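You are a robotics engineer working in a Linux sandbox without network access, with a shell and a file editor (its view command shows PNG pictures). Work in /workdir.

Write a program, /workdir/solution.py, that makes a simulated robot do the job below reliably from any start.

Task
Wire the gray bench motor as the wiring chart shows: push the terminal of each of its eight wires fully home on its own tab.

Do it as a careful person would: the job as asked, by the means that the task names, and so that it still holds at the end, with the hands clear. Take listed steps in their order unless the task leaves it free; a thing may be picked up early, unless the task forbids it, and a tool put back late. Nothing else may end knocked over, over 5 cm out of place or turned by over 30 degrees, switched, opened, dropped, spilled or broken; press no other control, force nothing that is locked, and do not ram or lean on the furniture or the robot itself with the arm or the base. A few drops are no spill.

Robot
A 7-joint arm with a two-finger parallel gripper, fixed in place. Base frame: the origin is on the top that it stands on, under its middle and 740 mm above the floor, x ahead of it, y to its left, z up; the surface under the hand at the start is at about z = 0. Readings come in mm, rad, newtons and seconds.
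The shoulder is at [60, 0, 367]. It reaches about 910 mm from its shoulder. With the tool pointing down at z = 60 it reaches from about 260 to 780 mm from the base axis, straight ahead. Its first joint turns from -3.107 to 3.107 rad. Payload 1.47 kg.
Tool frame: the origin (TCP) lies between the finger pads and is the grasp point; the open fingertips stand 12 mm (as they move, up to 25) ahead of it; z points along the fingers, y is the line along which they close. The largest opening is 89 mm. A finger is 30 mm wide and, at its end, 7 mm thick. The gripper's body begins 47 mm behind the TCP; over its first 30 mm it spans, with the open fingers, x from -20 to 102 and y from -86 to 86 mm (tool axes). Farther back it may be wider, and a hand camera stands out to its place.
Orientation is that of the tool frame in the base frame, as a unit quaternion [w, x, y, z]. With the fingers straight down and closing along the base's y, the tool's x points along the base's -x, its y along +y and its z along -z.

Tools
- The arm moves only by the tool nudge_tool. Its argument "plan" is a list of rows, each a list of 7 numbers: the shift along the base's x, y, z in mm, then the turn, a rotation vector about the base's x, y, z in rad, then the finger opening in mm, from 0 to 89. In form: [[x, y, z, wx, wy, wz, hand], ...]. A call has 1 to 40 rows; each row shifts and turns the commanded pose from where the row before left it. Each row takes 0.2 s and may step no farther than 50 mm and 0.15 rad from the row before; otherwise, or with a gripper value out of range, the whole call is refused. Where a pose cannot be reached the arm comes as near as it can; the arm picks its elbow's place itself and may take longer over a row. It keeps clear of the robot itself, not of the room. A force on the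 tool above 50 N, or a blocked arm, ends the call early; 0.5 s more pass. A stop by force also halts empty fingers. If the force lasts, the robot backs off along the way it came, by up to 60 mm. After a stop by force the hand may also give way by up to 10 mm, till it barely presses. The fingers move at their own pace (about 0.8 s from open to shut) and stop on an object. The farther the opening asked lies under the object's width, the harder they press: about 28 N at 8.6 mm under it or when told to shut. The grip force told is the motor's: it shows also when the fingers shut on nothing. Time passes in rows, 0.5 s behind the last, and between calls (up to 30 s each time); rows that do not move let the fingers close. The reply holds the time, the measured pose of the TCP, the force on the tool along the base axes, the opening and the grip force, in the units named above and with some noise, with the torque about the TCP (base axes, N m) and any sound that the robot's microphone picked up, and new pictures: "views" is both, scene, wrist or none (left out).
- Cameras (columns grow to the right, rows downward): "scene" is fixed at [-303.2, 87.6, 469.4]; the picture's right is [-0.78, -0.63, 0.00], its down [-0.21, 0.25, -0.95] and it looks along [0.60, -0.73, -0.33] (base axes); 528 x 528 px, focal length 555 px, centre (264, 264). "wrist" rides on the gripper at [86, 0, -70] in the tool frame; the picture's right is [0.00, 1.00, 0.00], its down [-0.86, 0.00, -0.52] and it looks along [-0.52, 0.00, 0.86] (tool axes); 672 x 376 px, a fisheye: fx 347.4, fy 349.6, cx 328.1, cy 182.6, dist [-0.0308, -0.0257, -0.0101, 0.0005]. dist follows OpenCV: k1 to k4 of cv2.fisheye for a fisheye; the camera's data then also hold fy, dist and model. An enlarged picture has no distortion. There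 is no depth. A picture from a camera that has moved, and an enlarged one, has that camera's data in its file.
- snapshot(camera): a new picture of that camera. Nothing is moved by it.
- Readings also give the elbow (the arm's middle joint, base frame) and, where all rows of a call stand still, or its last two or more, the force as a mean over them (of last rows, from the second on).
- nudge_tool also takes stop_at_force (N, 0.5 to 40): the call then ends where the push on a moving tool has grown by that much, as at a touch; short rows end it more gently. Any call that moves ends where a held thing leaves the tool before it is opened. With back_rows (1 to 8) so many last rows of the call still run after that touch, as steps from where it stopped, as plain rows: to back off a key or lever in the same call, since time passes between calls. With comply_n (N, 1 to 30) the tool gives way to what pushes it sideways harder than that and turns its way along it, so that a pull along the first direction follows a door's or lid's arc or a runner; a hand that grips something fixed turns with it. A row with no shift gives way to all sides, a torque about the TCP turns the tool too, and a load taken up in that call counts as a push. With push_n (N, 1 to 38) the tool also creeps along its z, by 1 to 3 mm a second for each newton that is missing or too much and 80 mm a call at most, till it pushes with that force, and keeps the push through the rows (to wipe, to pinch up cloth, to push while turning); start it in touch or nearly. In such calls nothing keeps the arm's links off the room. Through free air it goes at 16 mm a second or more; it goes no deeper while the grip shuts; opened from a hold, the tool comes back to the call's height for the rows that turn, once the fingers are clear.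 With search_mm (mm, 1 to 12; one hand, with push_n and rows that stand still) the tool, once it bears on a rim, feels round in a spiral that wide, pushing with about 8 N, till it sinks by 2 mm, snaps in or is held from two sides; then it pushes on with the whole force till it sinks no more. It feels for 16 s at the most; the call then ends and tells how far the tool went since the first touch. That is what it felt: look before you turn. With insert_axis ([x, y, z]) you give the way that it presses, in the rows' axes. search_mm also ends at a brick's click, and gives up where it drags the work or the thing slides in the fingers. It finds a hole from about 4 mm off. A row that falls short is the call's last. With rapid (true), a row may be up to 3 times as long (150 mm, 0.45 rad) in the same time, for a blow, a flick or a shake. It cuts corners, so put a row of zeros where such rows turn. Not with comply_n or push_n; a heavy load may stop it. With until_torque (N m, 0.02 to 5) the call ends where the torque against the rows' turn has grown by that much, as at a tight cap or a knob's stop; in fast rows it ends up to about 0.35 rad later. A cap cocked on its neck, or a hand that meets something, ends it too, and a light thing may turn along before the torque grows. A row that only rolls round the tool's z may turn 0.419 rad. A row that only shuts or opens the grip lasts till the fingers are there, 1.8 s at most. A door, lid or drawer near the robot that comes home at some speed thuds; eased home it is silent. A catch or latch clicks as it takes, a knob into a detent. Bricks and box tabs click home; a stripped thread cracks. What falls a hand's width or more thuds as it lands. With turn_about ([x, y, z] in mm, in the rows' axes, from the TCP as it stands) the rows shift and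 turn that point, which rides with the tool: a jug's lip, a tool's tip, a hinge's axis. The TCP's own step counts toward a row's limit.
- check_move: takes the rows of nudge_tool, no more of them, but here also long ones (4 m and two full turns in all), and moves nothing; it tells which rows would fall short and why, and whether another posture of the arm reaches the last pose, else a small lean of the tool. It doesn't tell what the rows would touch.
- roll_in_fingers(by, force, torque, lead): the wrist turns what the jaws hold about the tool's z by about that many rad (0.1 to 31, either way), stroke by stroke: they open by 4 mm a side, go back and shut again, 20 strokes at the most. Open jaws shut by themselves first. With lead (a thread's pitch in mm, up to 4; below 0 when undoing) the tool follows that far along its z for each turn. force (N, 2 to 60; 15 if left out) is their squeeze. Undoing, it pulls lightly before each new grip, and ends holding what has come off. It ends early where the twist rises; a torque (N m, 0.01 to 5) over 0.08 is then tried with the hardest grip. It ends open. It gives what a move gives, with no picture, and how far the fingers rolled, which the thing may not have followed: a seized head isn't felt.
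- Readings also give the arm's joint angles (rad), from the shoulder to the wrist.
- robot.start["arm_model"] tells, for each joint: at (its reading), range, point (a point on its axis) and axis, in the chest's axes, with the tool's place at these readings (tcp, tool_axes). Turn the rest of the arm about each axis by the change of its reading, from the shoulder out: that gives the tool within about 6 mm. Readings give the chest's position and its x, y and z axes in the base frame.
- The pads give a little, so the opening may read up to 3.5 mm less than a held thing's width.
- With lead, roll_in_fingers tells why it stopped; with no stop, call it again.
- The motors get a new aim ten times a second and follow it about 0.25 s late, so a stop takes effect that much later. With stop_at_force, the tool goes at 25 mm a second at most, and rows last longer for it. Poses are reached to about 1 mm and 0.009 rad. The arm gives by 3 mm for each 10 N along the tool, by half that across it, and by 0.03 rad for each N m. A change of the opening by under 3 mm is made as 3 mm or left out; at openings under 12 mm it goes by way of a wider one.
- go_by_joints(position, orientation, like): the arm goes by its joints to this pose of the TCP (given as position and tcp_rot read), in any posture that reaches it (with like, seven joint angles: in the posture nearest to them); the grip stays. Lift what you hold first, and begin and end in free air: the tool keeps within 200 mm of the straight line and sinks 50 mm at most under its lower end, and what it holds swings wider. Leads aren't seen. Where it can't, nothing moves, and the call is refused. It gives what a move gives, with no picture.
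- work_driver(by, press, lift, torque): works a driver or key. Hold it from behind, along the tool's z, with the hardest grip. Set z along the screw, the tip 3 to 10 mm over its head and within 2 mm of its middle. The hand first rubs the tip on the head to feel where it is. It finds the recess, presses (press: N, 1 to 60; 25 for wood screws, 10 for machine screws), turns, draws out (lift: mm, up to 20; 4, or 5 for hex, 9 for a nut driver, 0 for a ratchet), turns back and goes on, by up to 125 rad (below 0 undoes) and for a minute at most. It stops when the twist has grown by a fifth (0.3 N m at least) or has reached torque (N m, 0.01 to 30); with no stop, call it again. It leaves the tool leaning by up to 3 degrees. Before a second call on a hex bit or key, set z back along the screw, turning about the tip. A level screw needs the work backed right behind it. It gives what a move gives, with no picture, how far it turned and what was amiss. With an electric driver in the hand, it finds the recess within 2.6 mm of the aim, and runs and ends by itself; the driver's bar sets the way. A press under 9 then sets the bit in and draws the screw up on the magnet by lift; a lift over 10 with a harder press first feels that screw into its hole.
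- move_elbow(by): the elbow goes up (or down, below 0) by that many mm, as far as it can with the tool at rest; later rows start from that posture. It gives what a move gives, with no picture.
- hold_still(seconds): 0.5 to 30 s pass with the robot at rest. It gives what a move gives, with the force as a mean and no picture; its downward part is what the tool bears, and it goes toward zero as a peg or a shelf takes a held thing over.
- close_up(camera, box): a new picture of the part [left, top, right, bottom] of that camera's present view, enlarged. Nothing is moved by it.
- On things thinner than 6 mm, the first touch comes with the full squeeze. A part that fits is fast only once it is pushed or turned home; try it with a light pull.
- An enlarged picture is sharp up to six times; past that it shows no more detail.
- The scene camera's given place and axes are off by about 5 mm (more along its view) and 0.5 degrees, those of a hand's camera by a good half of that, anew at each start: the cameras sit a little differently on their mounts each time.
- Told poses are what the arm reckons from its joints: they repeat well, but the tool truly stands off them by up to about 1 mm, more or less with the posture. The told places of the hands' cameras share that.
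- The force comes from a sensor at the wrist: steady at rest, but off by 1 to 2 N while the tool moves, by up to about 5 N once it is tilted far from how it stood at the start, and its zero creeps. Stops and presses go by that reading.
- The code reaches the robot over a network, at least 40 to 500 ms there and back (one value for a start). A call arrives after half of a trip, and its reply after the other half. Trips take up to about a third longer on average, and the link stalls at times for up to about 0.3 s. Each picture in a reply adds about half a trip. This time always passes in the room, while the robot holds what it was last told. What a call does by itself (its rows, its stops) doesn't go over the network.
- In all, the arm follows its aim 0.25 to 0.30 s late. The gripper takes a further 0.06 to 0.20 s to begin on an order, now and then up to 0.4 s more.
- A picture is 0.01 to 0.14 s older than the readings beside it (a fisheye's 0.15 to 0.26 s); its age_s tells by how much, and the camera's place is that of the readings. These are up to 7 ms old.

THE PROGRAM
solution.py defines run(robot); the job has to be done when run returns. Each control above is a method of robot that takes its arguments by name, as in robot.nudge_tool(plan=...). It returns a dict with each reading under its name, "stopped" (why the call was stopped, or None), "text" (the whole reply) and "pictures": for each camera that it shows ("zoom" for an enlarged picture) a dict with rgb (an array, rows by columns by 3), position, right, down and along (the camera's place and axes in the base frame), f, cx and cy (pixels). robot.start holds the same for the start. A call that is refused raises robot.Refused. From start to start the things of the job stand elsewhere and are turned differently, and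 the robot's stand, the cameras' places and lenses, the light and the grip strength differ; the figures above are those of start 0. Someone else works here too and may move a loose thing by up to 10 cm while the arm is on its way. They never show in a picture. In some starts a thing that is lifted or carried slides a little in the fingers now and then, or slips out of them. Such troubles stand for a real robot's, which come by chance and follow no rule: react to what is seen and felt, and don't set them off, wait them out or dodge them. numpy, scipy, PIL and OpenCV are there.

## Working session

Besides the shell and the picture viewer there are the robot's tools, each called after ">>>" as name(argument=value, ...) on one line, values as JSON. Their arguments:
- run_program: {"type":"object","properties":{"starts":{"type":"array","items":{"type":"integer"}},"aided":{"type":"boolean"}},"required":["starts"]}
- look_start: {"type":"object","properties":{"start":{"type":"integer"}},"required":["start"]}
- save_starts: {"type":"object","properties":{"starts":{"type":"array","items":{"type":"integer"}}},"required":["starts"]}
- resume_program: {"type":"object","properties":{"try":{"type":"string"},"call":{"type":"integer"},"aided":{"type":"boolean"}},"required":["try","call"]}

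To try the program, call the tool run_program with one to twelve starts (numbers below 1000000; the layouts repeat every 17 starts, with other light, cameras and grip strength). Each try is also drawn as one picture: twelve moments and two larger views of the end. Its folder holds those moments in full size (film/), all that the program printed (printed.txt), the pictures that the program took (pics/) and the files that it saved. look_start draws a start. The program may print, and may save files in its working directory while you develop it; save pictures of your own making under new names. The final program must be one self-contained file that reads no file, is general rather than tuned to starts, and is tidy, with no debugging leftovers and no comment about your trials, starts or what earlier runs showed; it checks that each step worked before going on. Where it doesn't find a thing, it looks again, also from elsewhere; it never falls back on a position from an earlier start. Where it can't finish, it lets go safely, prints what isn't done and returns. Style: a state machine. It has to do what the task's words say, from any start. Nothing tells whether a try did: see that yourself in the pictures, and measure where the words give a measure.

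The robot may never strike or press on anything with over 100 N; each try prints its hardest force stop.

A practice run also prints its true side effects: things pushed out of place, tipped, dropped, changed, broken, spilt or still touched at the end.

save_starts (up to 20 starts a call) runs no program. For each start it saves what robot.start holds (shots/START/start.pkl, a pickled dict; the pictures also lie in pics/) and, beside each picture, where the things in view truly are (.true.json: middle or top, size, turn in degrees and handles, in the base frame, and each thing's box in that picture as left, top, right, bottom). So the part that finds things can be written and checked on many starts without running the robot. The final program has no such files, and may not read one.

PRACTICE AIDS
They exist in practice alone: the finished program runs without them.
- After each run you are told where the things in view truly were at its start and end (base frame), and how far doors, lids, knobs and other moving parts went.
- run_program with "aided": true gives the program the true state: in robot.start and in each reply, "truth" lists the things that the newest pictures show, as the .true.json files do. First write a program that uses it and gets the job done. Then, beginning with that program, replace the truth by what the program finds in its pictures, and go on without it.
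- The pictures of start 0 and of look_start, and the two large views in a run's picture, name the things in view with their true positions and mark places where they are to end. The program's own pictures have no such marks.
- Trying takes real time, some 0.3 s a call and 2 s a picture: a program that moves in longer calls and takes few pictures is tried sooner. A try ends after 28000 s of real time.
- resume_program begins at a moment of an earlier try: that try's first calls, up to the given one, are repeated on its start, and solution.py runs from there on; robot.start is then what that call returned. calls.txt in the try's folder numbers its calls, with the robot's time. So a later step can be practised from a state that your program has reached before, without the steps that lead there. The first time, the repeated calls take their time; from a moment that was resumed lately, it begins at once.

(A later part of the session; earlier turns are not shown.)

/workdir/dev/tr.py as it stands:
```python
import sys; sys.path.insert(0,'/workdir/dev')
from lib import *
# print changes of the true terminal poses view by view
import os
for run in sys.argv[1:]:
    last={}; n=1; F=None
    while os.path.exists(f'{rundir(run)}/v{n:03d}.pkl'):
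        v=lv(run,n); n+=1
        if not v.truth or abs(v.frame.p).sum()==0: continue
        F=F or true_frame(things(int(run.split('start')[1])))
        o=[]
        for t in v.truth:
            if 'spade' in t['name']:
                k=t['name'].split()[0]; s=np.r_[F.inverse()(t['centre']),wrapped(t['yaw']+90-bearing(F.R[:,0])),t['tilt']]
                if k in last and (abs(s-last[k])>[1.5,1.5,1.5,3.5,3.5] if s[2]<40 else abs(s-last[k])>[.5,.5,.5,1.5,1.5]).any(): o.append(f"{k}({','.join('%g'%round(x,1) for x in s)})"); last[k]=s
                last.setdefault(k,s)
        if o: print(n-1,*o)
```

View /workdir/v/a.png

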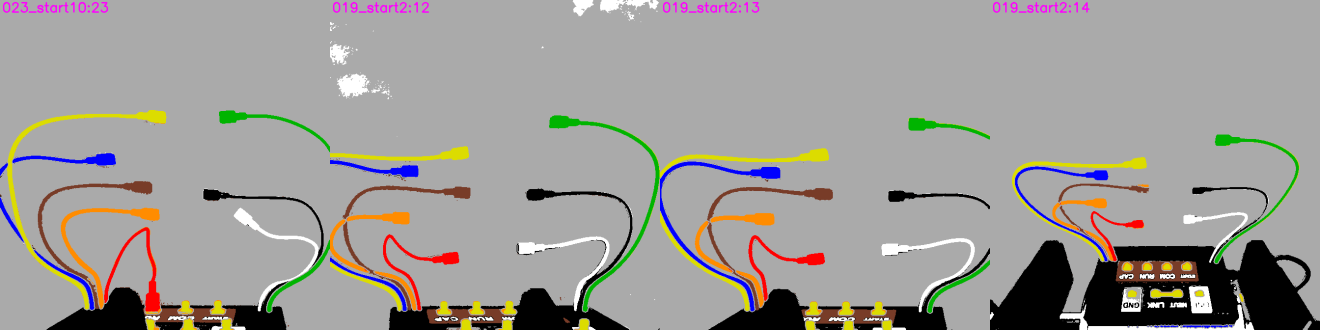

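>>> run_program(starts=[21,18,19,20,22,24,25,28,29,30,31,33], aided=true)

```text
start 21: the program ran to its end; ended at 889 s after 526 calls; force stops 0; side effects: none; picture: runs/024_start21/film.png
truly, at the start (base frame, mm): white motor wire middle [258.0, -361.0, 12.0]; white spade terminal middle [231.0, -422.0, 3.0], turned 178.0 degrees; black motor wire middle [252.0, -317.0, 9.0]; black spade terminal middle [207.0, -370.0, 3.0], turned -173.0 degrees; green motor wire middle [226.0, -307.0, 8.0]; green spade terminal middle [159.0, -380.0, 3.0], turned 179.0 degrees; red motor wire middle [293.0, -564.0, 22.0]; red spade terminal middle [284.0, -538.0, 3.0], turned 4.0 degrees; orange motor wire middle [260.0, -549.0, 10.0]; orange spade terminal middle [227.0, -483.0, 3.0], turned -6.0 degrees; brown motor wire middle [250.0, -588.0, 8.0]; brown spade terminal middle [208.0, -535.0, 3.0], turned 2.0 degrees; blue motor wire middle [230.0, -589.0, 7.0]; blue spade terminal middle [166.0, -504.0, 3.0], turned 4.0 degrees; yellow motor wire middle [203.0, -600.0, 6.0]; yellow spade terminal middle [104.0, -506.0, 3.0], turned -2.0 degrees
truly, at the end (base frame, mm): white motor wire middle [261.0, -398.0, 57.0]; white spade terminal middle [296.0, -428.0, 98.0], turned -90.0 degrees; black motor wire middle [251.0, -368.0, 48.0]; black spade terminal middle [296.0, -398.0, 98.0], turned -90.0 degrees; green motor wire middle [243.0, -423.0, 36.0]; green spade terminal middle [296.0, -490.0, 98.0], turned -90.0 degrees; red motor wire middle [269.0, -495.0, 48.0]; red spade terminal middle [296.0, -471.0, 56.0], turned -90.0 degrees; orange motor wire middle [264.0, -532.0, 24.0]; orange spade terminal middle [296.0, -501.0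, 56.0], turned -90.0 degrees; brown motor wire middle [246.0, -497.0, 29.0]; brown spade terminal middle [296.0, -441.0, 56.0], turned -90.0 degrees; blue motor wire middle [247.0, -523.0, 35.0]; blue spade terminal middle [296.0, -458.0, 98.0], turned -90.0 degrees; yellow motor wire middle [231.0, -500.0, 16.0]; yellow spade terminal middle [296.0, -411.0, 56.0], turned -90.0 degrees
All eight terminals are home.

start 18: the program ran to its end; ended at 753 s after 452 calls; force stops 0; side effects: none; picture: runs/024_start18/film.png
truly, at the start (base frame, mm): white motor wire middle [323.0, -388.0, 12.0]; white spade terminal middle [294.0, -432.0, 3.0], turned 176.0 degrees; black motor wire middle [305.0, -372.0, 9.0]; black spade terminal middle [263.0, -431.0, 3.0], turned 178.0 degrees; green motor wire middle [266.0, -381.0, 8.0]; green spade terminal middle [190.0, -475.0, 3.0], turned 176.0 degrees; red motor wire middle [339.0, -614.0, 19.0]; red spade terminal middle [314.0, -597.0, 3.0], turned 7.0 degrees; orange motor wire middle [317.0, -619.0, 10.0]; orange spade terminal middle [285.0, -575.0, 3.0], turned 0.0 degrees; brown motor wire middle [297.0, -629.0, 8.0]; brown spade terminal middle [249.0, -565.0, 3.0], turned 2.0 degrees; blue motor wire middle [279.0, -653.0, 7.0]; blue spade terminal middle [219.0, -589.0, 3.0], turned -5.0 degrees; yellow motor wire middle [262.0, -652.0, 6.0]; yellow spade terminal middle [175.0, -553.0, 3.0], turned 2.0 degrees
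truly, at the end (base frame, mm): white motor wire middle [310.0, -446.0, 63.0]; white spade terminal middle [346.0, -478.0, 98.0], turned -90.0 degrees; black motor wire middle [302.0, -422.0, 44.0]; black spade terminal middle [345.0, -448.0, 97.0], turned -90.0 degrees; green motor wire middle [294.0, -467.0, 37.0]; green spade terminal middle [346.0, -540.0, 98.0], turned -90.0 degrees; red motor wire middle [315.0, -548.0, 46.0]; red spade terminal middle [346.0, -521.0, 56.0], turned -90.0 degrees; orange motor wire middle [305.0, -575.0, 35.0]; orange spade terminal middle [346.0, -551.0, 56.0], turned -90.0 degrees; brown motor wire middle [297.0, -542.0, 23.0]; brown spade terminal middle [346.0, -491.0, 56.0], turned -90.0 degrees; blue motor wire middle [295.0, -568.0, 36.0]; blue spade terminal middle [346.0, -508.0, 98.0], turned -90.0 degrees; yellow motor wire middle [277.0, -549.0, 17.0]; yellow spade terminal middle [346.0, -461.0, 56.0], turned -90.0 degrees
All eight terminals are home.

start 19: the program ran to its end; ended at 966 s after 525 calls; force stops 0; side effects: none; picture: runs/024_start19/film.png
truly, at the start (base frame, mm): white motor wire middle [447.0, 273.0, 12.0]; white spade terminal middle [500.0, 259.0, 3.0], turned -88.0 degrees; black motor wire middle [428.0, 248.0, 9.0]; black spade terminal middle [493.0, 202.0, 3.0], turned -88.0 degrees; green motor wire middle [405.0, 218.0, 8.0]; green spade terminal middle [471.0, 128.0, 3.0], turned -90.0 degrees; red motor wire middle [637.0, 274.0, 13.0]; red spade terminal middle [592.0, 271.0, 3.0], turned 97.0 degrees; orange motor wire middle [676.0, 265.0, 10.0]; orange spade terminal middle [646.0, 226.0, 3.0], turned 89.0 degrees; brown motor wire middle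 [661.0, 240.0, 9.0]; brown spade terminal middle [582.0, 200.0, 3.0], turned 87.0 degrees; blue motor wire middle [703.0, 233.0, 7.0]; blue spade terminal middle [636.0, 178.0, 3.0], turned 90.0 degrees; yellow motor wire middle [695.0, 220.0, 6.0]; yellow spade terminal middle [585.0, 160.0, 3.0], turned 98.0 degrees
truly, at the end (base frame, mm): white motor wire middle [497.0, 260.0, 60.0]; white spade terminal middle [528.0, 295.0, 98.0], turned 0.0 degrees; black motor wire middle [470.0, 252.0, 45.0]; black spade terminal middle [498.0, 295.0, 98.0], turned 0.0 degrees; green motor wire middle [517.0, 243.0, 38.0]; green spade terminal middle [590.0, 295.0, 98.0], turned 0.0 degrees; red motor wire middle [599.0, 267.0, 36.0]; red spade terminal middle [571.0, 295.0, 56.0], turned 0.0 degrees; orange motor wire middle [624.0, 256.0, 32.0]; orange spade terminal middle [601.0, 295.0, 56.0], turned 0.0 degrees; brown motor wire middle [598.0, 248.0, 23.0]; brown spade terminal middle [541.0, 295.0, 56.0], turned 0.0 degrees; blue motor wire middle [601.0, 240.0, 35.0]; blue spade terminal middle [558.0, 295.0, 98.0], turned 0.0 degrees; yellow motor wire middle [619.0, 241.0, 16.0]; yellow spade terminal middle [511.0, 295.0, 56.0], turned 0.0 degrees
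All eight terminals are home.

start 20: the program ran to its end; ended at 833 s after 481 calls; force stops 0; side effects: none; picture: runs/024_start20/film.png
truly, at the start (base frame, mm): white motor wire middle [322.0, -443.0, 12.0]; white spade terminal middle [299.0, -493.0, 3.0], turned 179.0 degrees; black motor wire middle [298.0, -415.0, 9.0]; black spade terminal middle [243.0, -461.0, 3.0], turned -173.0 degrees; green motor wire middle [272.0, -396.0, 8.0]; green spade terminal middle [189.0, -453.0, 3.0], turned -173.0 degrees; red motor wire middle [329.0, -663.0, 16.0]; red spade terminal middle [302.0, -644.0, 3.0], turned 4.0 degrees; orange motor wire middle [312.0, -655.0, 10.0]; orange spade terminal middle [288.0, -595.0, 3.0], turned -8.0 degrees; brown motor wire middle [300.0, -694.0, 8.0]; brown spade terminal middle [247.0, -652.0, 3.0], turned 5.0 degrees; blue motor wire middle [279.0, -681.0, 8.0]; blue spade terminal middle [229.0, -589.0, 3.0], turned -3.0 degrees; yellow motor wire middle [255.0, -709.0, 6.0]; yellow spade terminal middle [152.0, -624.0, 3.0], turned 3.0 degrees
truly, at the end (base frame, mm): white motor wire middle [310.0, -496.0, 61.0]; white spade terminal middle [346.0, -528.0, 98.0], turned -90.0 degrees; black motor wire middle [302.0, -464.0, 50.0]; black spade terminal middle [346.0, -498.0, 98.0], turned -90.0 degrees; green motor wire middle [293.0, -517.0, 38.0]; green spade terminal middle [346.0, -590.0, 98.0], turned -90.0 degrees; red motor wire middle [316.0, -598.0, 45.0]; red spade terminal middle [346.0, -571.0, 56.0], turned -90.0 degrees; orange motor wire middle [310.0, -625.0, 25.0]; orange spade terminal middle [346.0, -601.0, 56.0], turned -89.0 degrees; brown motor wire middle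 [296.0, -594.0, 29.0]; brown spade terminal middle [346.0, -541.0, 56.0], turned -90.0 degrees; blue motor wire middle [295.0, -621.0, 35.0]; blue spade terminal middle [346.0, -558.0, 98.0], turned -90.0 degrees; yellow motor wire middle [279.0, -598.0, 17.0]; yellow spade terminal middle [346.0, -511.0, 56.0], turned -90.0 degrees
All eight terminals are home.

start 22: the program ran to its end; ended at 697 s after 431 calls; force stops 0; side effects: none; picture: runs/024_start22/film.png
truly, at the start (base frame, mm): white motor wire middle [320.0, -346.0, 12.0]; white spade terminal middle [302.0, -396.0, 3.0], turned -174.0 degrees; black motor wire middle [296.0, -340.0, 9.0]; black spade terminal middle [258.0, -416.0, 3.0], turned -178.0 degrees; green motor wire middle [276.0, -297.0, 8.0]; green spade terminal middle [196.0, -358.0, 3.0], turned 173.0 degrees; red motor wire middle [324.0, -561.0, 16.0]; red spade terminal middle [300.0, -552.0, 3.0], turned -6.0 degrees; orange motor wire middle [318.0, -559.0, 10.0]; orange spade terminal middle [279.0, -502.0, 3.0], turned 5.0 degrees; brown motor wire middle [298.0, -587.0, 9.0]; brown spade terminal middle [246.0, -533.0, 3.0], turned -2.0 degrees; blue motor wire middle [279.0, -596.0, 7.0]; blue spade terminal middle [217.0, -522.0, 3.0], turned 2.0 degrees; yellow motor wire middle [260.0, -597.0, 6.0]; yellow spade terminal middle [180.0, -495.0, 3.0], turned -7.0 degrees
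truly, at the end (base frame, mm): white motor wire middle [310.0, -397.0, 60.0]; white spade terminal middle [346.0, -428.0, 98.0], turned -90.0 degrees; black motor wire middle [303.0, -379.0, 42.0]; black spade terminal middle [346.0, -398.0, 98.0], turned -90.0 degrees; green motor wire middle [294.0, -417.0, 37.0]; green spade terminal middle [346.0, -490.0, 98.0], turned -90.0 degrees; red motor wire middle [315.0, -496.0, 47.0]; red spade terminal middle [346.0, -471.0, 56.0], turned -90.0 degrees; orange motor wire middle [312.0, -530.0, 25.0]; orange spade terminal middle [346.0, -501.0, 56.0], turned -90.0 degrees; brown motor wire middle [296.0, -500.0, 30.0]; brown spade terminal middle [346.0, -441.0, 56.0], turned -90.0 degrees; blue motor wire middle [295.0, -519.0, 36.0]; blue spade terminal middle [346.0, -458.0, 98.0], turned -90.0 degrees; yellow motor wire middle [278.0, -498.0, 17.0]; yellow spade terminal middle [346.0, -411.0, 56.0], turned -90.0 degrees
All eight terminals are home.

start 24: the program ran to its end; ended at 667 s after 440 calls; force stops 0; side effects: none; picture: runs/024_start24/film.png
truly, at the start (base frame, mm): white motor wire middle [321.0, -382.0, 13.0]; white spade terminal middle [286.0, -415.0, 3.0], turned -177.0 degrees; black motor wire middle [302.0, -360.0, 9.0]; black spade terminal middle [249.0, -403.0, 3.0], turned 180.0 degrees; green motor wire middle [257.0, -383.0, 9.0]; green spade terminal middle [173.0, -475.0, 3.0], turned -179.0 degrees; red motor wire middle [328.0, -606.0, 15.0]; red spade terminal middle [306.0, -574.0, 3.0], turned -1.0 degrees; orange motor wire middle [309.0, -607.0, 10.0]; orange spade terminal middle [276.0, -550.0, 3.0], turned -4.0 degrees; brown motor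 wire middle [294.0, -626.0, 8.0]; brown spade terminal middle [246.0, -560.0, 3.0], turned 1.0 degrees; blue motor wire middle [278.0, -644.0, 7.0]; blue spade terminal middle [216.0, -567.0, 3.0], turned 3.0 degrees; yellow motor wire middle [256.0, -654.0, 6.0]; yellow spade terminal middle [168.0, -563.0, 3.0], turned -7.0 degrees
truly, at the end (base frame, mm): white motor wire middle [309.0, -444.0, 66.0]; white spade terminal middle [346.0, -478.0, 98.0], turned -90.0 degrees; black motor wire middle [301.0, -420.0, 48.0]; black spade terminal middle [346.0, -448.0, 98.0], turned -90.0 degrees; green motor wire middle [293.0, -467.0, 38.0]; green spade terminal middle [346.0, -540.0, 98.0], turned -90.0 degrees; red motor wire middle [315.0, -552.0, 43.0]; red spade terminal middle [346.0, -521.0, 56.0], turned -90.0 degrees; orange motor wire middle [307.0, -577.0, 30.0]; orange spade terminal middle [346.0, -551.0, 56.0], turned -90.0 degrees; brown motor wire middle [297.0, -544.0, 23.0]; brown spade terminal middle [346.0, -491.0, 56.0], turned -90.0 degrees; blue motor wire middle [294.0, -569.0, 36.0]; blue spade terminal middle [346.0, -508.0, 98.0], turned -90.0 degrees; yellow motor wire middle [278.0, -547.0, 17.0]; yellow spade terminal middle [346.0, -461.0, 56.0], turned -90.0 degrees
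All eight terminals are home.

start 25: the program ran to its end; ended at 680 s after 403 calls; force stops 0; side effects: wm wire white is still touched; picture: runs/024_start25/film.png
truly, at the start (base frame, mm): white motor wire middle [281.0, -434.0, 13.0]; white spade terminal middle [262.0, -473.0, 3.0], turned 173.0 degrees; black motor wire middle [261.0, -425.0, 9.0]; black spade terminal middle [225.0, -491.0, 3.0], turned 176.0 degrees; green motor wire middle [214.0, -431.0, 8.0]; green spade terminal middle [141.0, -526.0, 3.0], turned -173.0 degrees; red motor wire middle [287.0, -664.0, 18.0]; red spade terminal middle [261.0, -646.0, 3.0], turned 4.0 degrees; orange motor wire middle [260.0, -656.0, 10.0]; orange spade terminal middle [227.0, -599.0, 3.0], turned 1.0 degrees; brown motor wire middle [248.0, -691.0, 8.0]; brown spade terminal middle [207.0, -646.0, 3.0], turned -5.0 degrees; blue motor wire middle [226.0, -681.0, 8.0]; blue spade terminal middle [170.0, -592.0, 3.0], turned -8.0 degrees; yellow motor wire middle [209.0, -689.0, 6.0]; yellow spade terminal middle [129.0, -579.0, 3.0], turned -8.0 degrees
truly, at the end (base frame, mm): white motor wire middle [267.0, -491.0, 88.0]; white spade terminal middle [296.0, -528.0, 98.0], turned -90.0 degrees; black motor wire middle [261.0, -425.0, 9.0]; black spade terminal middle [225.0, -491.0, 3.0], turned 176.0 degrees; green motor wire middle [214.0, -432.0, 8.0]; green spade terminal middle [141.0, -526.0, 3.0], turned -173.0 degrees; red motor wire middle [265.0, -597.0, 46.0]; red spade terminal middle [296.0, -571.0, 56.0], turned -90.0 degrees; orange motor wire middle [259.0, -625.0, 26.0]; orange spade terminal middle [296.0, -601.0, 56.0], turned -90.0 degrees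; brown motor wire middle [245.0, -594.0, 32.0]; brown spade terminal middle [296.0, -541.0, 56.0], turned -90.0 degrees; blue motor wire middle [223.0, -686.0, 7.0]; blue spade terminal middle [156.0, -603.0, 3.0], turned -4.0 degrees; yellow motor wire middle [238.0, -613.0, 17.0]; yellow spade terminal middle [296.0, -511.0, 56.0], turned -90.0 degrees
Stopping: stopped in row 4: the force on the tool changed by as much as was asked; the commanded pose now lies on the row's line, as far along as the tool got
Not done: the LINE tab has no wire.
Not sure: the terminal on the NEUT tab was not seen to be fully home.
Not done: the LINK tab has no wire.
Not done: the GND tab has no wire.

start 28: the program ran to its end; ended at 37 s after 25 calls; force stops 0; side effects: none; picture: runs/024_start28/film.png
truly, at the start (base frame, mm): white motor wire middle [405.0, 221.0, 12.0]; white spade terminal middle [462.0, 218.0, 3.0], turned -83.0 degrees; black motor wire middle [365.0, 204.0, 9.0]; black spade terminal middle [415.0, 166.0, 3.0], turned -91.0 degrees; green motor wire middle [364.0, 176.0, 8.0]; green spade terminal middle [449.0, 102.0, 3.0], turned -93.0 degrees; red motor wire middle [613.0, 236.0, 18.0]; red spade terminal middle [590.0, 218.0, 3.0], turned 83.0 degrees; orange motor wire middle [616.0, 215.0, 10.0]; orange spade terminal middle [567.0, 186.0, 3.0], turned 89.0 degrees; brown motor wire middle [640.0, 197.0, 8.0]; brown spade terminal middle [594.0, 150.0, 3.0], turned 85.0 degrees; blue motor wire middle [636.0, 181.0, 7.0]; blue spade terminal middle [548.0, 116.0, 3.0], turned 96.0 degrees; yellow motor wire middle [642.0, 154.0, 6.0]; yellow spade terminal middle [539.0, 59.0, 3.0], turned 82.0 degrees
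truly, at the end (base frame, mm): white motor wire middle [405.0, 221.0, 12.0]; white spade terminal middle [462.0, 218.0, 3.0], turned -83.0 degrees; black motor wire middle [365.0, 204.0, 9.0]; black spade terminal middle [415.0, 166.0, 3.0], turned -91.0 degrees; green motor wire middle [364.0, 176.0, 8.0]; green spade terminal middle [449.0, 102.0, 3.0], turned -93.0 degrees; red motor wire middle [613.0, 236.0, 18.0]; red spade terminal middle [590.0, 218.0, 3.0], turned 83.0 degrees; orange motor wire middle [616.0, 215.0, 10.0]; orange spade terminal middle [567.0, 186.0, 3.0], turned 89.0 degrees; brown motor wire middle [640.0, 197.0, 8.0]; brown spade terminal middle [594.0, 150.0, 3.0], turned 85.0 degrees; blue motor wire middle [636.0, 181.0, 7.0]; blue spade terminal middle [548.0, 116.0, 3.0], turned 96.0 degrees; yellow motor wire middle [642.0, 154.0, 6.0]; yellow spade terminal middle [539.0, 59.0, 3.0], turned 82.0 degrees
Stopping: the arm fell short of its aim
Not done: the START tab has no wire.
Not done: the COM tab has no wire.
Not done: the RUN tab has no wire.
Not done: the CAP tab has no wire.
Not done: the LINE tab has no wire.
Not done: the NEUT tab has no wire.
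Not done: the LINK tab has no wire.
Not done: the GND tab has no wire.

start 29: the program ran to its end; ended at 857 s after 565 calls; force stops 0; side effects: none; picture: runs/024_start29/film.png
truly, at the start (base frame, mm): white motor wire middle [274.0, -391.0, 12.0]; white spade terminal middle [255.0, -438.0, 3.0], turned -175.0 degrees; black motor wire middle [255.0, -386.0, 9.0]; black spade terminal middle [225.0, -460.0, 3.0], turned 175.0 degrees; green motor wire middle [223.0, -361.0, 8.0]; green spade terminal middle [138.0, -438.0, 3.0], turned 173.0 degrees; red motor wire middle [274.0, -590.0, 13.0]; red spade terminal middle [272.0, -547.0, 3.0], turned -3.0 degrees; orange motor wire middle [256.0, -596.0, 10.0]; orange spade terminal middle [235.0, -530.0, 3.0], turned -1.0 degrees; brown motor wire middle [249.0, -636.0, 8.0]; brown spade terminal middle [207.0, -580.0, 3.0], turned -8.0 degrees; blue motor wire middle [229.0, -638.0, 7.0]; blue spade terminal middle [170.0, -553.0, 3.0], turned -6.0 degrees; yellow motor wire middle [212.0, -650.0, 6.0]; yellow spade terminal middle [137.0, -549.0, 3.0], turned 0.0 degrees
truly, at the end (base frame, mm): white motor wire middle [266.0, -451.0, 52.0]; white spade terminal middle [296.0, -478.0, 98.0], turned -90.0 degrees; black motor wire middle [253.0, -426.0, 43.0]; black spade terminal middle [296.0, -448.0, 98.0], turned -90.0 degrees; green motor wire middle [243.0, -468.0, 37.0]; green spade terminal middle [296.0, -540.0, 98.0], turned -90.0 degrees; red motor wire middle [270.0, -554.0, 34.0]; red spade terminal middle [296.0, -521.0, 56.0], turned -90.0 degrees; orange motor wire middle [259.0, -572.0, 25.0]; orange spade terminal middle [296.0, -551.0, 56.0],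 turned -90.0 degrees; brown motor wire middle [246.0, -547.0, 27.0]; brown spade terminal middle [296.0, -491.0, 56.0], turned -90.0 degrees; blue motor wire middle [244.0, -571.0, 36.0]; blue spade terminal middle [296.0, -508.0, 98.0], turned -90.0 degrees; yellow motor wire middle [228.0, -547.0, 16.0]; yellow spade terminal middle [296.0, -461.0, 56.0], turned -90.0 degrees
All eight terminals are home.

start 30: the program ran to its end; ended at 892 s after 466 calls; force stops 0; side effects: none; picture: runs/024_start30/film.png
truly, at the start (base frame, mm): white motor wire middle [275.0, -340.0, 12.0]; white spade terminal middle [255.0, -385.0, 3.0], turned -180.0 degrees; black motor wire middle [246.0, -323.0, 9.0]; black spade terminal middle [186.0, -380.0, 3.0], turned 175.0 degrees; green motor wire middle [213.0, -314.0, 8.0]; green spade terminal middle [120.0, -386.0, 3.0], turned -172.0 degrees; red motor wire middle [278.0, -553.0, 14.0]; red spade terminal middle [257.0, -519.0, 3.0], turned 4.0 degrees; orange motor wire middle [265.0, -574.0, 10.0]; orange spade terminal middle [226.0, -538.0, 3.0], turned -3.0 degrees; brown motor wire middle [248.0, -588.0, 8.0]; brown spade terminal middle [194.0, -537.0, 3.0], turned 1.0 degrees; blue motor wire middle [232.0, -584.0, 7.0]; blue spade terminal middle [174.0, -494.0, 3.0], turned -1.0 degrees; yellow motor wire middle [208.0, -607.0, 6.0]; yellow spade terminal middle [115.0, -517.0, 3.0], turned -1.0 degrees
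truly, at the end (base frame, mm): white motor wire middle [260.0, -396.0, 63.0]; white spade terminal middle [296.0, -428.0, 98.0], turned -90.0 degrees; black motor wire middle [253.0, -369.0, 45.0]; black spade terminal middle [296.0, -398.0, 98.0], turned -90.0 degrees; green motor wire middle [244.0, -413.0, 38.0]; green spade terminal middle [296.0, -490.0, 98.0], turned -90.0 degrees; red motor wire middle [265.0, -498.0, 41.0]; red spade terminal middle [296.0, -471.0, 56.0], turned -90.0 degrees; orange motor wire middle [256.0, -527.0, 34.0]; orange spade terminal middle [296.0, -501.0, 56.0], turned -90.0 degrees; brown motor wire middle [247.0, -491.0, 24.0]; brown spade terminal middle [296.0, -441.0, 56.0], turned -90.0 degrees; blue motor wire middle [245.0, -523.0, 35.0]; blue spade terminal middle [296.0, -458.0, 98.0], turned -90.0 degrees; yellow motor wire middle [229.0, -497.0, 17.0]; yellow spade terminal middle [296.0, -411.0, 56.0], turned -90.0 degrees
All eight terminals are home.

start 31: the program ran to its end; ended at 815 s after 491 calls; force stops 0; side effects: none; picture: runs/024_start31/film.png
truly, at the start (base frame, mm): white motor wire middle [331.0, -341.0, 12.0]; white spade terminal middle [325.0, -389.0, 3.0], turned -180.0 degrees; black motor wire middle [298.0, -331.0, 9.0]; black spade terminal middle [253.0, -400.0, 3.0], turned -175.0 degrees; green motor wire middle [277.0, -312.0, 8.0]; green spade terminal middle [212.0, -393.0, 3.0], turned -179.0 degrees; red motor wire middle [318.0, -538.0, 13.0]; red spade terminal middle [311.0, -493.0, 3.0], turned -8.0 degrees; orange motor wire middle [312.0, -564.0, 10.0]; orange spade terminal middle [281.0, -514.0, 3.0], turned -3.0 degrees; brown motor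 wire middle [295.0, -571.0, 8.0]; brown spade terminal middle [248.0, -499.0, 3.0], turned 5.0 degrees; blue motor wire middle [278.0, -598.0, 7.0]; blue spade terminal middle [217.0, -527.0, 3.0], turned -2.0 degrees; yellow motor wire middle [263.0, -622.0, 6.0]; yellow spade terminal middle [184.0, -547.0, 3.0], turned -5.0 degrees
truly, at the end (base frame, mm): white motor wire middle [311.0, -399.0, 60.0]; white spade terminal middle [346.0, -428.0, 98.0], turned -90.0 degrees; black motor wire middle [304.0, -369.0, 44.0]; black spade terminal middle [346.0, -398.0, 98.0], turned -90.0 degrees; green motor wire middle [294.0, -418.0, 36.0]; green spade terminal middle [346.0, -490.0, 98.0], turned -90.0 degrees; red motor wire middle [316.0, -500.0, 39.0]; red spade terminal middle [346.0, -471.0, 56.0], turned -90.0 degrees; orange motor wire middle [306.0, -525.0, 31.0]; orange spade terminal middle [346.0, -501.0, 56.0], turned -90.0 degrees; brown motor wire middle [297.0, -494.0, 22.0]; brown spade terminal middle [346.0, -441.0, 56.0], turned -90.0 degrees; blue motor wire middle [298.0, -524.0, 36.0]; blue spade terminal middle [346.0, -458.0, 98.0], turned -90.0 degrees; yellow motor wire middle [283.0, -500.0, 16.0]; yellow spade terminal middle [346.0, -411.0, 56.0], turned -90.0 degrees
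All eight terminals are home.

start 33: the program ran to its end; ended at 1004 s after 583 calls; force stops 0; side effects: none; picture: runs/024_start33/film.png
truly, at the start (base frame, mm): white motor wire middle [282.0, -393.0, 12.0]; white spade terminal middle [272.0, -442.0, 3.0], turned 176.0 degrees; black motor wire middle [250.0, -372.0, 9.0]; black spade terminal middle [199.0, -431.0, 3.0], turned 177.0 degrees; green motor wire middle [224.0, -368.0, 8.0]; green spade terminal middle [152.0, -454.0, 3.0], turned -179.0 degrees; red motor wire middle [272.0, -578.0, 12.0]; red spade terminal middle [276.0, -530.0, 3.0], turned 4.0 degrees; orange motor wire middle [259.0, -607.0, 10.0]; orange spade terminal middle [233.0, -550.0, 3.0], turned -6.0 degrees; brown motor wire middle [248.0, -635.0, 8.0]; brown spade terminal middle [203.0, -579.0, 3.0], turned -4.0 degrees; blue motor wire middle [231.0, -634.0, 7.0]; blue spade terminal middle [174.0, -546.0, 3.0], turned 4.0 degrees; yellow motor wire middle [210.0, -657.0, 6.0]; yellow spade terminal middle [128.0, -567.0, 3.0], turned -8.0 degrees
truly, at the end (base frame, mm): white motor wire middle [261.0, -448.0, 59.0]; white spade terminal middle [296.0, -478.0, 98.0], turned -90.0 degrees; black motor wire middle [252.0, -420.0, 45.0]; black spade terminal middle [296.0, -448.0, 98.0], turned -90.0 degrees; green motor wire middle [243.0, -467.0, 37.0]; green spade terminal middle [296.0, -540.0, 98.0], turned -90.0 degrees; red motor wire middle [291.0, -547.0, 50.0]; red spade terminal middle [296.0, -521.0, 56.0], turned -90.0 degrees; orange motor wire middle [255.0, -575.0, 31.0]; orange spade terminal middle [293.0, -551.0, 56.0], turned -90.0 degrees; brown motor wire middle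 [247.0, -542.0, 24.0]; brown spade terminal middle [296.0, -491.0, 56.0], turned -90.0 degrees; blue motor wire middle [244.0, -569.0, 35.0]; blue spade terminal middle [296.0, -508.0, 98.0], turned -90.0 degrees; yellow motor wire middle [228.0, -545.0, 17.0]; yellow spade terminal middle [296.0, -461.0, 56.0], turned -90.0 degrees
Not sure: the terminal on the CAP tab was not seen to be fully home.
```

```bash
cd /workdir; python dev/sm.py '024*' | grep -vP '^c\d+ v\d+ t\d plug s\d+ w\d+ x\S+ (lean\S+ )?(sweep\S+ )?(down-\S+ )?snap-?[01]\.\d,-?0\.\d,-?0\.\d( [UE])*$' | grep -v 'find_motor None$' | sed 's/\[-\?0\.[0-9] -\?[012] -\?[0123] 0\.[789][0-9]*\]/ok/g' | cut -c1-260
```

```text
# 024_start18
c196 v33 t0 plug s0 w17 x-12 hold0.94 x-0.0 p4 r0 snap0.0,-0.3,0.5
c230 v36 inspect 0 ok ok ok ok
c255 v42 t5 plug s20 w14 x8 hold0.77 x0.0 p-0 r5 snap0.3,-0.2,0.3 E
c301 v48 t4 plug s1 w17 x8 hold0.86 x3.72 p14 r0 NOSNAP5.0,-0.7,-3.0 pull2.6/2.9 hold0.69 x-3.75 p4 r0 snap5.3,-0.3,1.9
c363 v55 t6 plug s9 w17 x-8 hold0.95 x-0.0 p4 r0 snap-0.2,-0.4,0.1
c440 v64 inspect 7 ok ok ok ok [-0.2 0 4 0.78] ok ok ok END cpu 117.16952379 752s
# 024_start19
c59 v15 t5 move ends63 w35 x10 lean0.21,0.01 rest-70,78
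c88 v19 t6 move s60 w17 x-4 down2.31 rest-166,-78
c119 v23 t2 move ends67 w35 x10 lean0.31,0.04 rest-76,-36
c148 v27 t2 plug s34 w17 x-12 lean0.06,0.04 snap3.2,-0.2,-0.8 E
c319 v48 inspect 0 ok ok ok ok E
c345 v54 t5 plug s3 w17 x8 hold0.86 x0.0 p-0 r-5 snap0.8,-0.1,-0.1
c513 v75 inspect 7 ok [1.0 0 1 0.89] ok ok ok ok ok ok END cpu 146.643460754 966s
# 024_start20
c1 v1 find_motor None U
c59 v15 t6 move s1 w17 x-4 rest-154,-30 U
c271 v41 inspect 0 ok ok ok ok U
c436 v65 t7 plug s0 w17 x8 hold0.85 x0.25 p4 r0 snap1.8,0.5,0.9
c469 v68 inspect 7 ok ok ok ok ok ok ok ok END cpu 111.315465888 832s
# 024_start21
c58 v15 t5 move s8 w19 x4 rest-124,36 E
c90 v19 t2 move ends94 w35 x10 lean0.5,0.03 down0.95 rest-52,-48
c119 v23 t2 look0.55/0.93 plug s101 w21 x-12 lean0.04,0.12 BLOCKED stopped in row 9: the force on the tool changed by a E
c143 v27 t2 look0.6/0.95 plug s92 w16 x-12 lean0.04,0.12 hold0.92 x0.5 p-2 r-10 snap0.2,0.4,0.5 E
c321 v49 inspect 0 ok ok ok ok E
c347 v55 t5 plug s3 w17 x8 lean-0.03,0.15 hold0.81 x0.75 p-0 r5 snap1.6,0.1,0.6
c514 v76 inspect 7 ok ok ok ok ok ok ok ok END cpu 125.48606967 889s
# 024_start22
c58 v15 t2 plug s83 w17 x-12 down2.65 snap0.5,-0.3,-0.0
c228 v36 inspect 0 ok ok ok ok E
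c419 v63 inspect 7 ok ok ok ok ok ok ok ok END cpu 128.283594396 697s
# 024_start24
c1 v1 find_motor None E
c233 v37 inspect 0 ok ok ok ok E
c350 v55 t6 plug s5 w17 x-8 snap2.3,-0.1,-0.4
c428 v64 inspect 7 ok ok ok ok ok ok ok ok END cpu 93.988440021 667s
# 024_start25
c58 v15 t6 move s1 w17 x-4 rest-154,-48
c231 v38 t0 plug s45 w17 x-12 lean0.12,-0.02 hold0.75 x1.0 p-0 r-5 hold0.87 x-0.5 p-0 r5 snap-0.1,-0.1,0.0
c264 v41 inspect 0 ok ok ok ok
c289 v47 t5 plug s38 w17 x8 lean0.12,-0.01 hold0.65 x-0.5 p-2 r0 snap-0.5,-0.2,-0.2 E
c335 v53 t4 plug s8 w17 x8 sweep-24,0 BLOCKED stopped in row 3: the force on the tool changed by a BLOCKED stopped in row 6: the force on the tool changed by a BLOCKED stopped in row 4: the force on the tool changed by a BLOCKED stopped in row 4: the force on 
c381 v57 t4 plug s13 w17 x8 sweep-12,0 BLOCKED stopped in row 3: the force on the tool changed by a BLOCKED stopped in row 5: the force on the tool changed by a BLOCKED stopped in row 4: the force on the tool changed by a BLOCKED stopped in row 4: the force on
# 024_start28
c1 v1 find_motor None short [442.8 60.6 450.1] [445.47 60.75 450. ] short [442.8 60.6 450.1] [445.47 60.75 450. ] short [442.8 60.6 450.1] [445.47 60.75 450. ] short [367.2 251.4 448.9] [371.61 253.67 450. ] short [367.1 251.3 449.9] [371.61 253.67 450. ] shor
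# 024_start29
c58 v15 t6 move s1 w17 x-4 rest-148,-90
c89 v19 t2 move ends66 w35 x10 lean0.31,-0.01 rest-112,6
c261 v42 t0 move s0 w17 x-4 rest-172,-36
c292 v46 t0 move s0 w17 x-4 rest-184,-36
c356 v53 inspect 0 ok ok ok ok E
c382 v59 t5 plug s30 w19 x8 lean0.07,0.01 hold0.79 x-0.25 p-0 r-5 snap-0.5,-0.2,-0.8
c427 v65 t4 plug s31 w19 x8 sweep-24,0 snap-1.1,-0.2,-1.2
c553 v81 inspect 7 ok ok ok ok ok ok ok ok END cpu 113.196427073 857s
# 024_start30
c1 v1 find_motor None E
c59 v15 t6 move s1 w17 x-4 rest-154,-36
c261 v40 inspect 0 ok ok ok ok E
c287 v46 t5 plug s26 w19 x8 lean0.07,0.0 hold0.67 x-1.0 p-0 r0 snap0.1,0.2,-0.1
c331 v52 t4 plug s1 w17 x8 hold0.93 x0.5 p4 r0 snap3.1,0.4,0.3 E
c454 v67 inspect 7 ok ok ok ok ok ok ok ok END cpu 112.576123822 891s
# 024_start31
c58 v15 t5 move ends71 w35 x10 lean0.31,0.0 rest-70,78
c87 v19 t2 move ends63 w35 x10 lean0.21,-0.03 rest-88,0
c286 v44 inspect 0 ok ok ok ok
c357 v56 t4 plug s1 w17 x8 snap-0.8,-0.1,-1.2
c479 v71 inspect 7 ok ok ok ok ok ok ok ok END cpu 124.105022039 814s
# 024_start33
c58 v15 t5 move ends70 w35 x10 lean0.31,-0.02 rest-76,78
c87 v19 t6 move s0 w17 x-4 rest-154,-30 E
c119 v23 t2 move ends70 w35 x11 lean0.41,0.03
c145 v27 t2 move ends160 w35 x11 lean0.41,0.03
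c171 v31 t2 move ends250 w35 x11 lean0.41,0.02 rest-70,30
c376 v57 inspect 0 ok ok ok ok E
c447 v69 t4 plug s1 w17 x8 hold0.83 x-0.5 p-4 r0 snap0.8,-0.1,-0.6
c571 v84 inspect 7 ok ok ok [-2.9 -0 1 0.72] ok ok ok ok END cpu 134.373702133 1004s
```

```bash
cd /workdir; cut -c1-170 runs/024_start28/log.txt | head -40; sed -n '/c335\] == approach/,/c352/p' runs/024_start25/log.txt | grep -v 'w89\|== \|view' | cut -c1-150; python dev/tr.py 024_start33 | cut -c1-200
```

```text
[0s c1] == find_motor None
   c4 n20 w89 [442.9  60.8 449.9] yaw71.9 tilt-16.3 F [-0.1  0.   0.1] 88.8 0.1 j-0.7,-1.3,2.7,-3.1  
[8s c5] short [442.8  60.6 450.1] [445.47  60.75 450.  ]
   c6 n3 w89 [442.8  60.6 450.1] yaw71.8 tilt-16.3 F [0.  0.2 0.1] 88.8 0.0 j-0.7,-1.3,2.7,-3.1  
[10s c7] short [442.8  60.6 450.1] [445.47  60.75 450.  ]
   c8 n3 w89 [442.8  60.6 450.1] yaw71.8 tilt-16.3 F [-0.1  0.1  0.1] 88.8 0.1 j-0.7,-1.3,2.7,-3.1  
[12s c9] short [442.8  60.6 450.1] [445.47  60.75 450.  ]
   c10 n39 w89 [367.2 251.4 449. ] yaw98.3 tilt-16.2 F [0.3 0.1 0.1] 88.8 0.0 j-0.7,-1.2,2.6,-3.1  
[17s c11] short [367.2 251.4 448.9] [371.61 253.67 450.  ]
   c12 n31 w89 [367.1 251.3 449.9] yaw98.2 tilt-16.2 F [0.1 0.2 0.2] 88.8 0.1 j-0.7,-1.2,2.6,-3.1  
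[19s c13] short [367.1 251.3 449.9] [371.61 253.67 450.  ]
   c14 n31 w89 [368.2 251.5 449.9] yaw98.2 tilt-16.2 F [0.3 0.  0.1] 88.8 0.1 j-0.8,-1.2,2.6,-3.1  
[22s c15] short [368.2 251.5 449.8] [371.61 253.67 450.  ]
   c16 n7 w89 [314.2 176.5 449.8] yaw85.9 tilt-19.8 F [0.2 0.3 0.5] 88.8 0.0 j-0.7,-0.9,2.6,-2.7  
[26s c18] view 1
[26s c18] find_board 5.0 28
   c19 n12 w89 [394.8 -22.2 450. ] yaw69.7 tilt-20.3 F [ 0.  -0.2  0.4] 88.8 0.0 j-0.7,-1.1,2.7,-3.1  
[31s c20] short [394.7 -22.1 450. ] [399.39 -22.05 450.  ]
   c21 n1 w89 [394.7 -22.1 450. ] yaw70.1 tilt-20.3 F [-0.1 -0.1  0.4] 88.8 0.1 j-0.7,-1.1,2.7,-3.1  
[34s c22] short [394.7 -22.1 450. ] [399.39 -22.05 450.  ]
   c23 n1 w89 [394.7 -22.1 450. ] yaw70.1 tilt-20.3 F [0.  0.  0.4] 88.8 0.0 j-0.7,-1.1,2.7,-3.1  
[36s c24] short [394.7 -22.  449.9] [399.39 -22.05 450.  ]
[36s c24] BLOCKED the arm fell short of its aim
[36s c24] == give_up None
   c25 n1 w89 [394.7 -22.1 450. ] yaw70.1 tilt-20.3 F [-0.1 -0.   0.3] 88.8 0.2 j-0.7,-1.1,2.7,-3.1  
[37s c25] == report None
[37s c25] END cpu 0.953697671
   c336 n13 w17 [-84.9  72.4 184.2] yaw86.7 tilt0.3 F [-0.2 -0.4 -0.2] 17.3 0.0 j0.3,-0.2,0.8,0.5  
   c337 n20 w17 [-84.2  72.3  88.2] yaw86.4 tilt0.1 F [-0.2 -0.5 -0. ] 17.3 0.0 j0.3,-0.3,0.5,0.6  
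[590s c339] close look [-83.81  65.27   3.3 ] -93.7 [ 1.58  0.45 -0.  ] [0.95 0.71] free [-83.85  65.74   2.29] [-94.  -2.  -3.] [0.97 0.65]
[590s c340] replan 4 True ('sides', 8, 17.0, [7.5, 0.0, 22.3], [0.0, 0.0])
[590s c340] sweep [-24.   0.   0.]
   c341 n5 w2 [-86.4  73.   90.8] yaw86.6 tilt0.1 F [ 2.5 -0.1  0.1] 0.5 22.7 j0.3,-0.2,0.5,0.6  stopped in row 3: the force on the tool changed by as
[594s c341] BLOCKED stopped in row 3: the force on the tool changed by as much as was asked; the commanded pose now lies on the row's line, as far alo
   c342 n1 w2 [-86.3  72.9  89.4] yaw86.2 tilt-0.2 F [ 2.4  0.2 -0. ] 0.5 21.8 j0.3,-0.3,0.5,0.6  
   c344 n13 w2 [-82.2  75.4 105. ] yaw86.6 tilt0.1 F [ 2.   0.4 -1.2] 0.5 22.2 j0.3,-0.2,0.6,0.5  stopped in row 6: the force on the tool changed by a
[597s c344] BLOCKED stopped in row 6: the force on the tool changed by as much as was asked; the commanded pose now lies on the row's line, as far alo
   c345 n1 w2 [-82.1  75.2 105.2] yaw86.6 tilt0.1 F [ 2.2  0.4 -1.3] 0.5 22.6 j0.3,-0.2,0.6,0.5  
   c347 n13 w2 [-78.5  77.7 114.3] yaw87.2 tilt0.4 F [ 1.7  0.1 -1.2] 0.5 22.3 j0.3,-0.2,0.6,0.5  stopped in row 4: the force on the tool changed by a
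[600s c347] BLOCKED stopped in row 4: the force on the tool changed by as much as was asked; the commanded pose now lies on the row's line, as far alo
   c348 n1 w2 [-78.4  77.8 114.2] yaw87.2 tilt0.4 F [ 1.5  0.  -1.2] 0.5 22.1 j0.3,-0.2,0.6,0.5  
   c350 n13 w2 [-76.2  80.1 119.5] yaw87.5 tilt0.9 F [ 2.   0.1 -1.7] 0.5 22.7 j0.3,-0.2,0.6,0.5  stopped in row 4: the force on the tool changed by a
[603s c350] BLOCKED stopped in row 4: the force on the tool changed by as much as was asked; the commanded pose now lies on the row's line, as far alo
   c351 n1 w2 [-76.   80.3 119.7] yaw87.5 tilt0.8 F [ 1.8  0.1 -1.6] 0.5 22.0 j0.3,-0.2,0.6,0.5  
   c353 n13 w2 [-72.3  82.3 126.4] yaw88.0 tilt0.9 F [ 1.9  0.1 -1.8] 0.5 22.3 j0.3,-0.2,0.6,0.5  stopped in row 4: the force on the tool changed by a
[606s c353] BLOCKED stopped in row 4: the force on the tool changed by as much as was asked; the commanded pose now lies on the row's line, as far alo
   c354 n1 w2 [-72.5  82.4 126.1] yaw88.0 tilt1.0 F [ 2.1  0.1 -1.9] 0.5 22.3 j0.3,-0.2,0.6,0.5  
   c355 n12 w2 [-69.5  84.6 130.6] yaw88.5 tilt1.4 F [ 2.1 -0.2 -2.6] 0.5 21.9 j0.3,-0.2,0.6,0.5  stopped in row 4: the force on the tool changed by a
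[609s c355] BLOCKED stopped in row 4: the force on the tool changed by as much as was asked; the commanded pose now lies on the row's line, as far alo
   c356 n1 w2 [-69.9  84.7 130.2] yaw88.5 tilt1.4 F [ 2.2 -0.  -2.4] 0.5 22.0 j0.3,-0.2,0.6,0.5  
[611s c357] BLOCKED stopped in row 4: the force on the tool changed by as much as was asked; the commanded pose now lies on the row's line, as far alo
[614s c359] BLOCKED stopped in row 3: the force on the tool changed by as much as was asked; the commanded pose now lies on the row's line, as far alo
[616s c361] BLOCKED stopped in row 3: the force on the tool changed by as much as was asked; the commanded pose now lies on the row's line, as far alo
[619s c363] BLOCKED stopped in row 3: the force on the tool changed by as much as was asked; the commanded pose now lies on the row's line, as far alo
[622s c365] BLOCKED stopped in row 3: the force on the tool changed by as much as was asked; the commanded pose now lies on the row's line, as far alo
[640s c380] loose {4: (-85, 65, 3, -94, 0, 0), 6: (-154, -47, 3, 85, 0, 0), 7: (-169, 30, 3, -82, 0, 0)}
[640s c381] plan 4 True 170 ('sides', 14, 17.0, [7.5, 0.0, 22.3], [0.0, 0.0])
   c382 n13 w17 [-85.2  71.9 185.2] yaw86.4 tilt0.0 F [-0.2 -0.4  0.1] 16.8 0.1 j0.2,-0.1,0.8,0.5  
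   c383 n20 w17 [-85.8  71.6  87.8] yaw86.2 tilt0.0 F [-0.2 -0.5 -0. ] 16.8 0.0 j0.2,-0.2,0.5,0.5  
[658s c385] close look [-83.97  65.4    3.3 ] -93.8 [ 1.23  0.48 -0.01] [0.94 0.71] free [-83.97  65.7    2.57] [-94.  -2.  -5.] [0.97 0.73]
[658s c386] replan 4 True ('sides', 13, 17.0, [7.5, 0.0, 22.3], [0.0, 0.0])
[658s c386] sweep [-12.   0.   0.]
   c387 n3 w2 [-86.1  73.   92. ] yaw86.8 tilt-0.1 F [ 1.6 -1.1  0.2] 1.2 22.9 j0.2,-0.2,0.5,0.5  stopped in row 3: the force on the tool changed by a
[663s c387] BLOCKED stopped in row 3: the force on the tool changed by as much as was asked; the commanded pose now lies on the row's line, as far alo
   c388 n1 w2 [-86.3  73.   91.7] yaw86.8 tilt-0.1 F [ 2.1 -0.7 -0.3] 1.2 23.1 j0.2,-0.2,0.5,0.5  
   c390 n13 w2 [-82.5  75.6 105.8] yaw87.2 tilt0.4 F [ 1.6 -0.1 -1.1] 1.2 23.4 j0.2,-0.1,0.6,0.5  stopped in row 5: the force on the tool changed by a
[666s c390] BLOCKED stopped in row 5: the force on the tool changed by as much as was asked; the commanded pose now lies on the row's line, as far alo
   c391 n1 w2 [-82.5  75.7 105.7] yaw87.2 tilt0.3 F [ 1.6 -0.2 -1. ] 1.2 23.0 j0.2,-0.1,0.6,0.5  
   c393 n13 w2 [-79.   77.2 114. ] yaw87.5 tilt0.5 F [ 2.3 -0.  -1.3] 1.2 22.5 j0.2,-0.1,0.6,0.5  stopped in row 4: the force on the tool changed by a
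[669s c393] BLOCKED stopped in row 4: the force on the tool changed by as much as was asked; the commanded pose now lies on the row's line, as far alo
   c394 n1 w2 [-79.   77.1 113.9] yaw87.5 tilt0.5 F [ 2.3 -0.1 -1.4] 1.2 23.1 j0.2,-0.1,0.6,0.5  
   c396 n13 w2 [-75.9  79.  119.8] yaw87.8 tilt0.9 F [ 2.1 -0.1 -1.8] 1.2 23.4 j0.2,-0.1,0.6,0.4  stopped in row 4: the force on the tool changed by a
[672s c396] BLOCKED stopped in row 4: the force on the tool changed by as much as was asked; the commanded pose now lies on the row's line, as far alo
   c397 n1 w2 [-75.8  78.9 119.9] yaw87.8 tilt0.9 F [ 2.1 -0.1 -1.7] 1.2 23.1 j0.2,-0.1,0.6,0.4  
   c399 n13 w2 [-72.8  80.9 124.7] yaw88.2 tilt0.9 F [ 1.7 -0.2 -1.4] 1.2 23.4 j0.2,-0.1,0.6,0.4  stopped in row 4: the force on the tool changed by a
[675s c399] BLOCKED stopped in row 4: the force on the tool changed by as much as was asked; the commanded pose now lies on the row's line, as far alo
   c400 n1 w2 [-72.8  80.5 124.8] yaw88.2 tilt1.0 F [ 1.9 -0.2 -1.7] 1.2 23.0 j0.2,-0.1,0.6,0.4  
   c401 n13 w2 [-69.7  82.9 128.8] yaw88.5 tilt1.3 F [ 1.3 -0.5 -1.5] 1.2 22.9 j0.2,-0.1,0.6,0.4  stopped in row 4: the force on the tool changed by a
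[678s c401] BLOCKED stopped in row 4: the force on the tool changed by as much as was asked; the commanded pose now lies on the row's line, as far alo
   c402 n1 w2 [-69.8  83.1 128.6] yaw88.5 tilt1.3 F [ 1.1 -0.5 -1.5] 1.2 23.4 j0.2,-0.1,0.6,0.4  
[680s c403] END cpu 87.105451131
16 white(-75.5,74.5,3,-124,90)
20 brown(-107.5,-69.5,3,81,90) blue(-153.5,-32.5,3,101,90)
24 red(-31.5,-25.5,3,94,91)
28 red(-30.5,-27.5,3,93,91)
32 red(-57.5,16.5,4,108,90)
36 red(-63.5,14.5,33,108,90)
37 red(-35.5,-14.5,57,1,93)
38 red(-13.5,-15.5,56,0,90)
43 orange(-72.5,-44.5,34,84,90)
44 orange(-35.5,-45.5,55,1,92)
45 orange(-16.5,-45.5,56,0,92)
49 brown(-108.5,-68.5,33,81,90)
50 brown(-34.5,13.5,56,0,92)
51 brown(-13.5,14.5,56,0,91)
55 yellow(-181.5,-61.5,34,82,91)
56 yellow(-35.5,45.5,56,1,93)
57 yellow(-13.5,44.5,56,0,92)
64 white(-78.5,76.5,33,-124,90)
65 white(-35.5,28.5,99,-1,92)
66 white(-13.5,27.5,98,0,89)
70 black(-111.5,75.5,34,-92,91)
71 black(-35.5,58.5,97,0,91)
72 black(-13.5,57.5,98,0,92)
76 blue(-154.5,-32.5,33,103,90)
77 blue(-35.5,-2.5,99,1,90)
78 blue(-13.5,-2.5,98,0,91)
82 green(-158.5,51.5,34,-89,91)
83 green(-35.5,-34.5,99,-1,90)
84 green(-13.5,-34.5,98,0,90)
```

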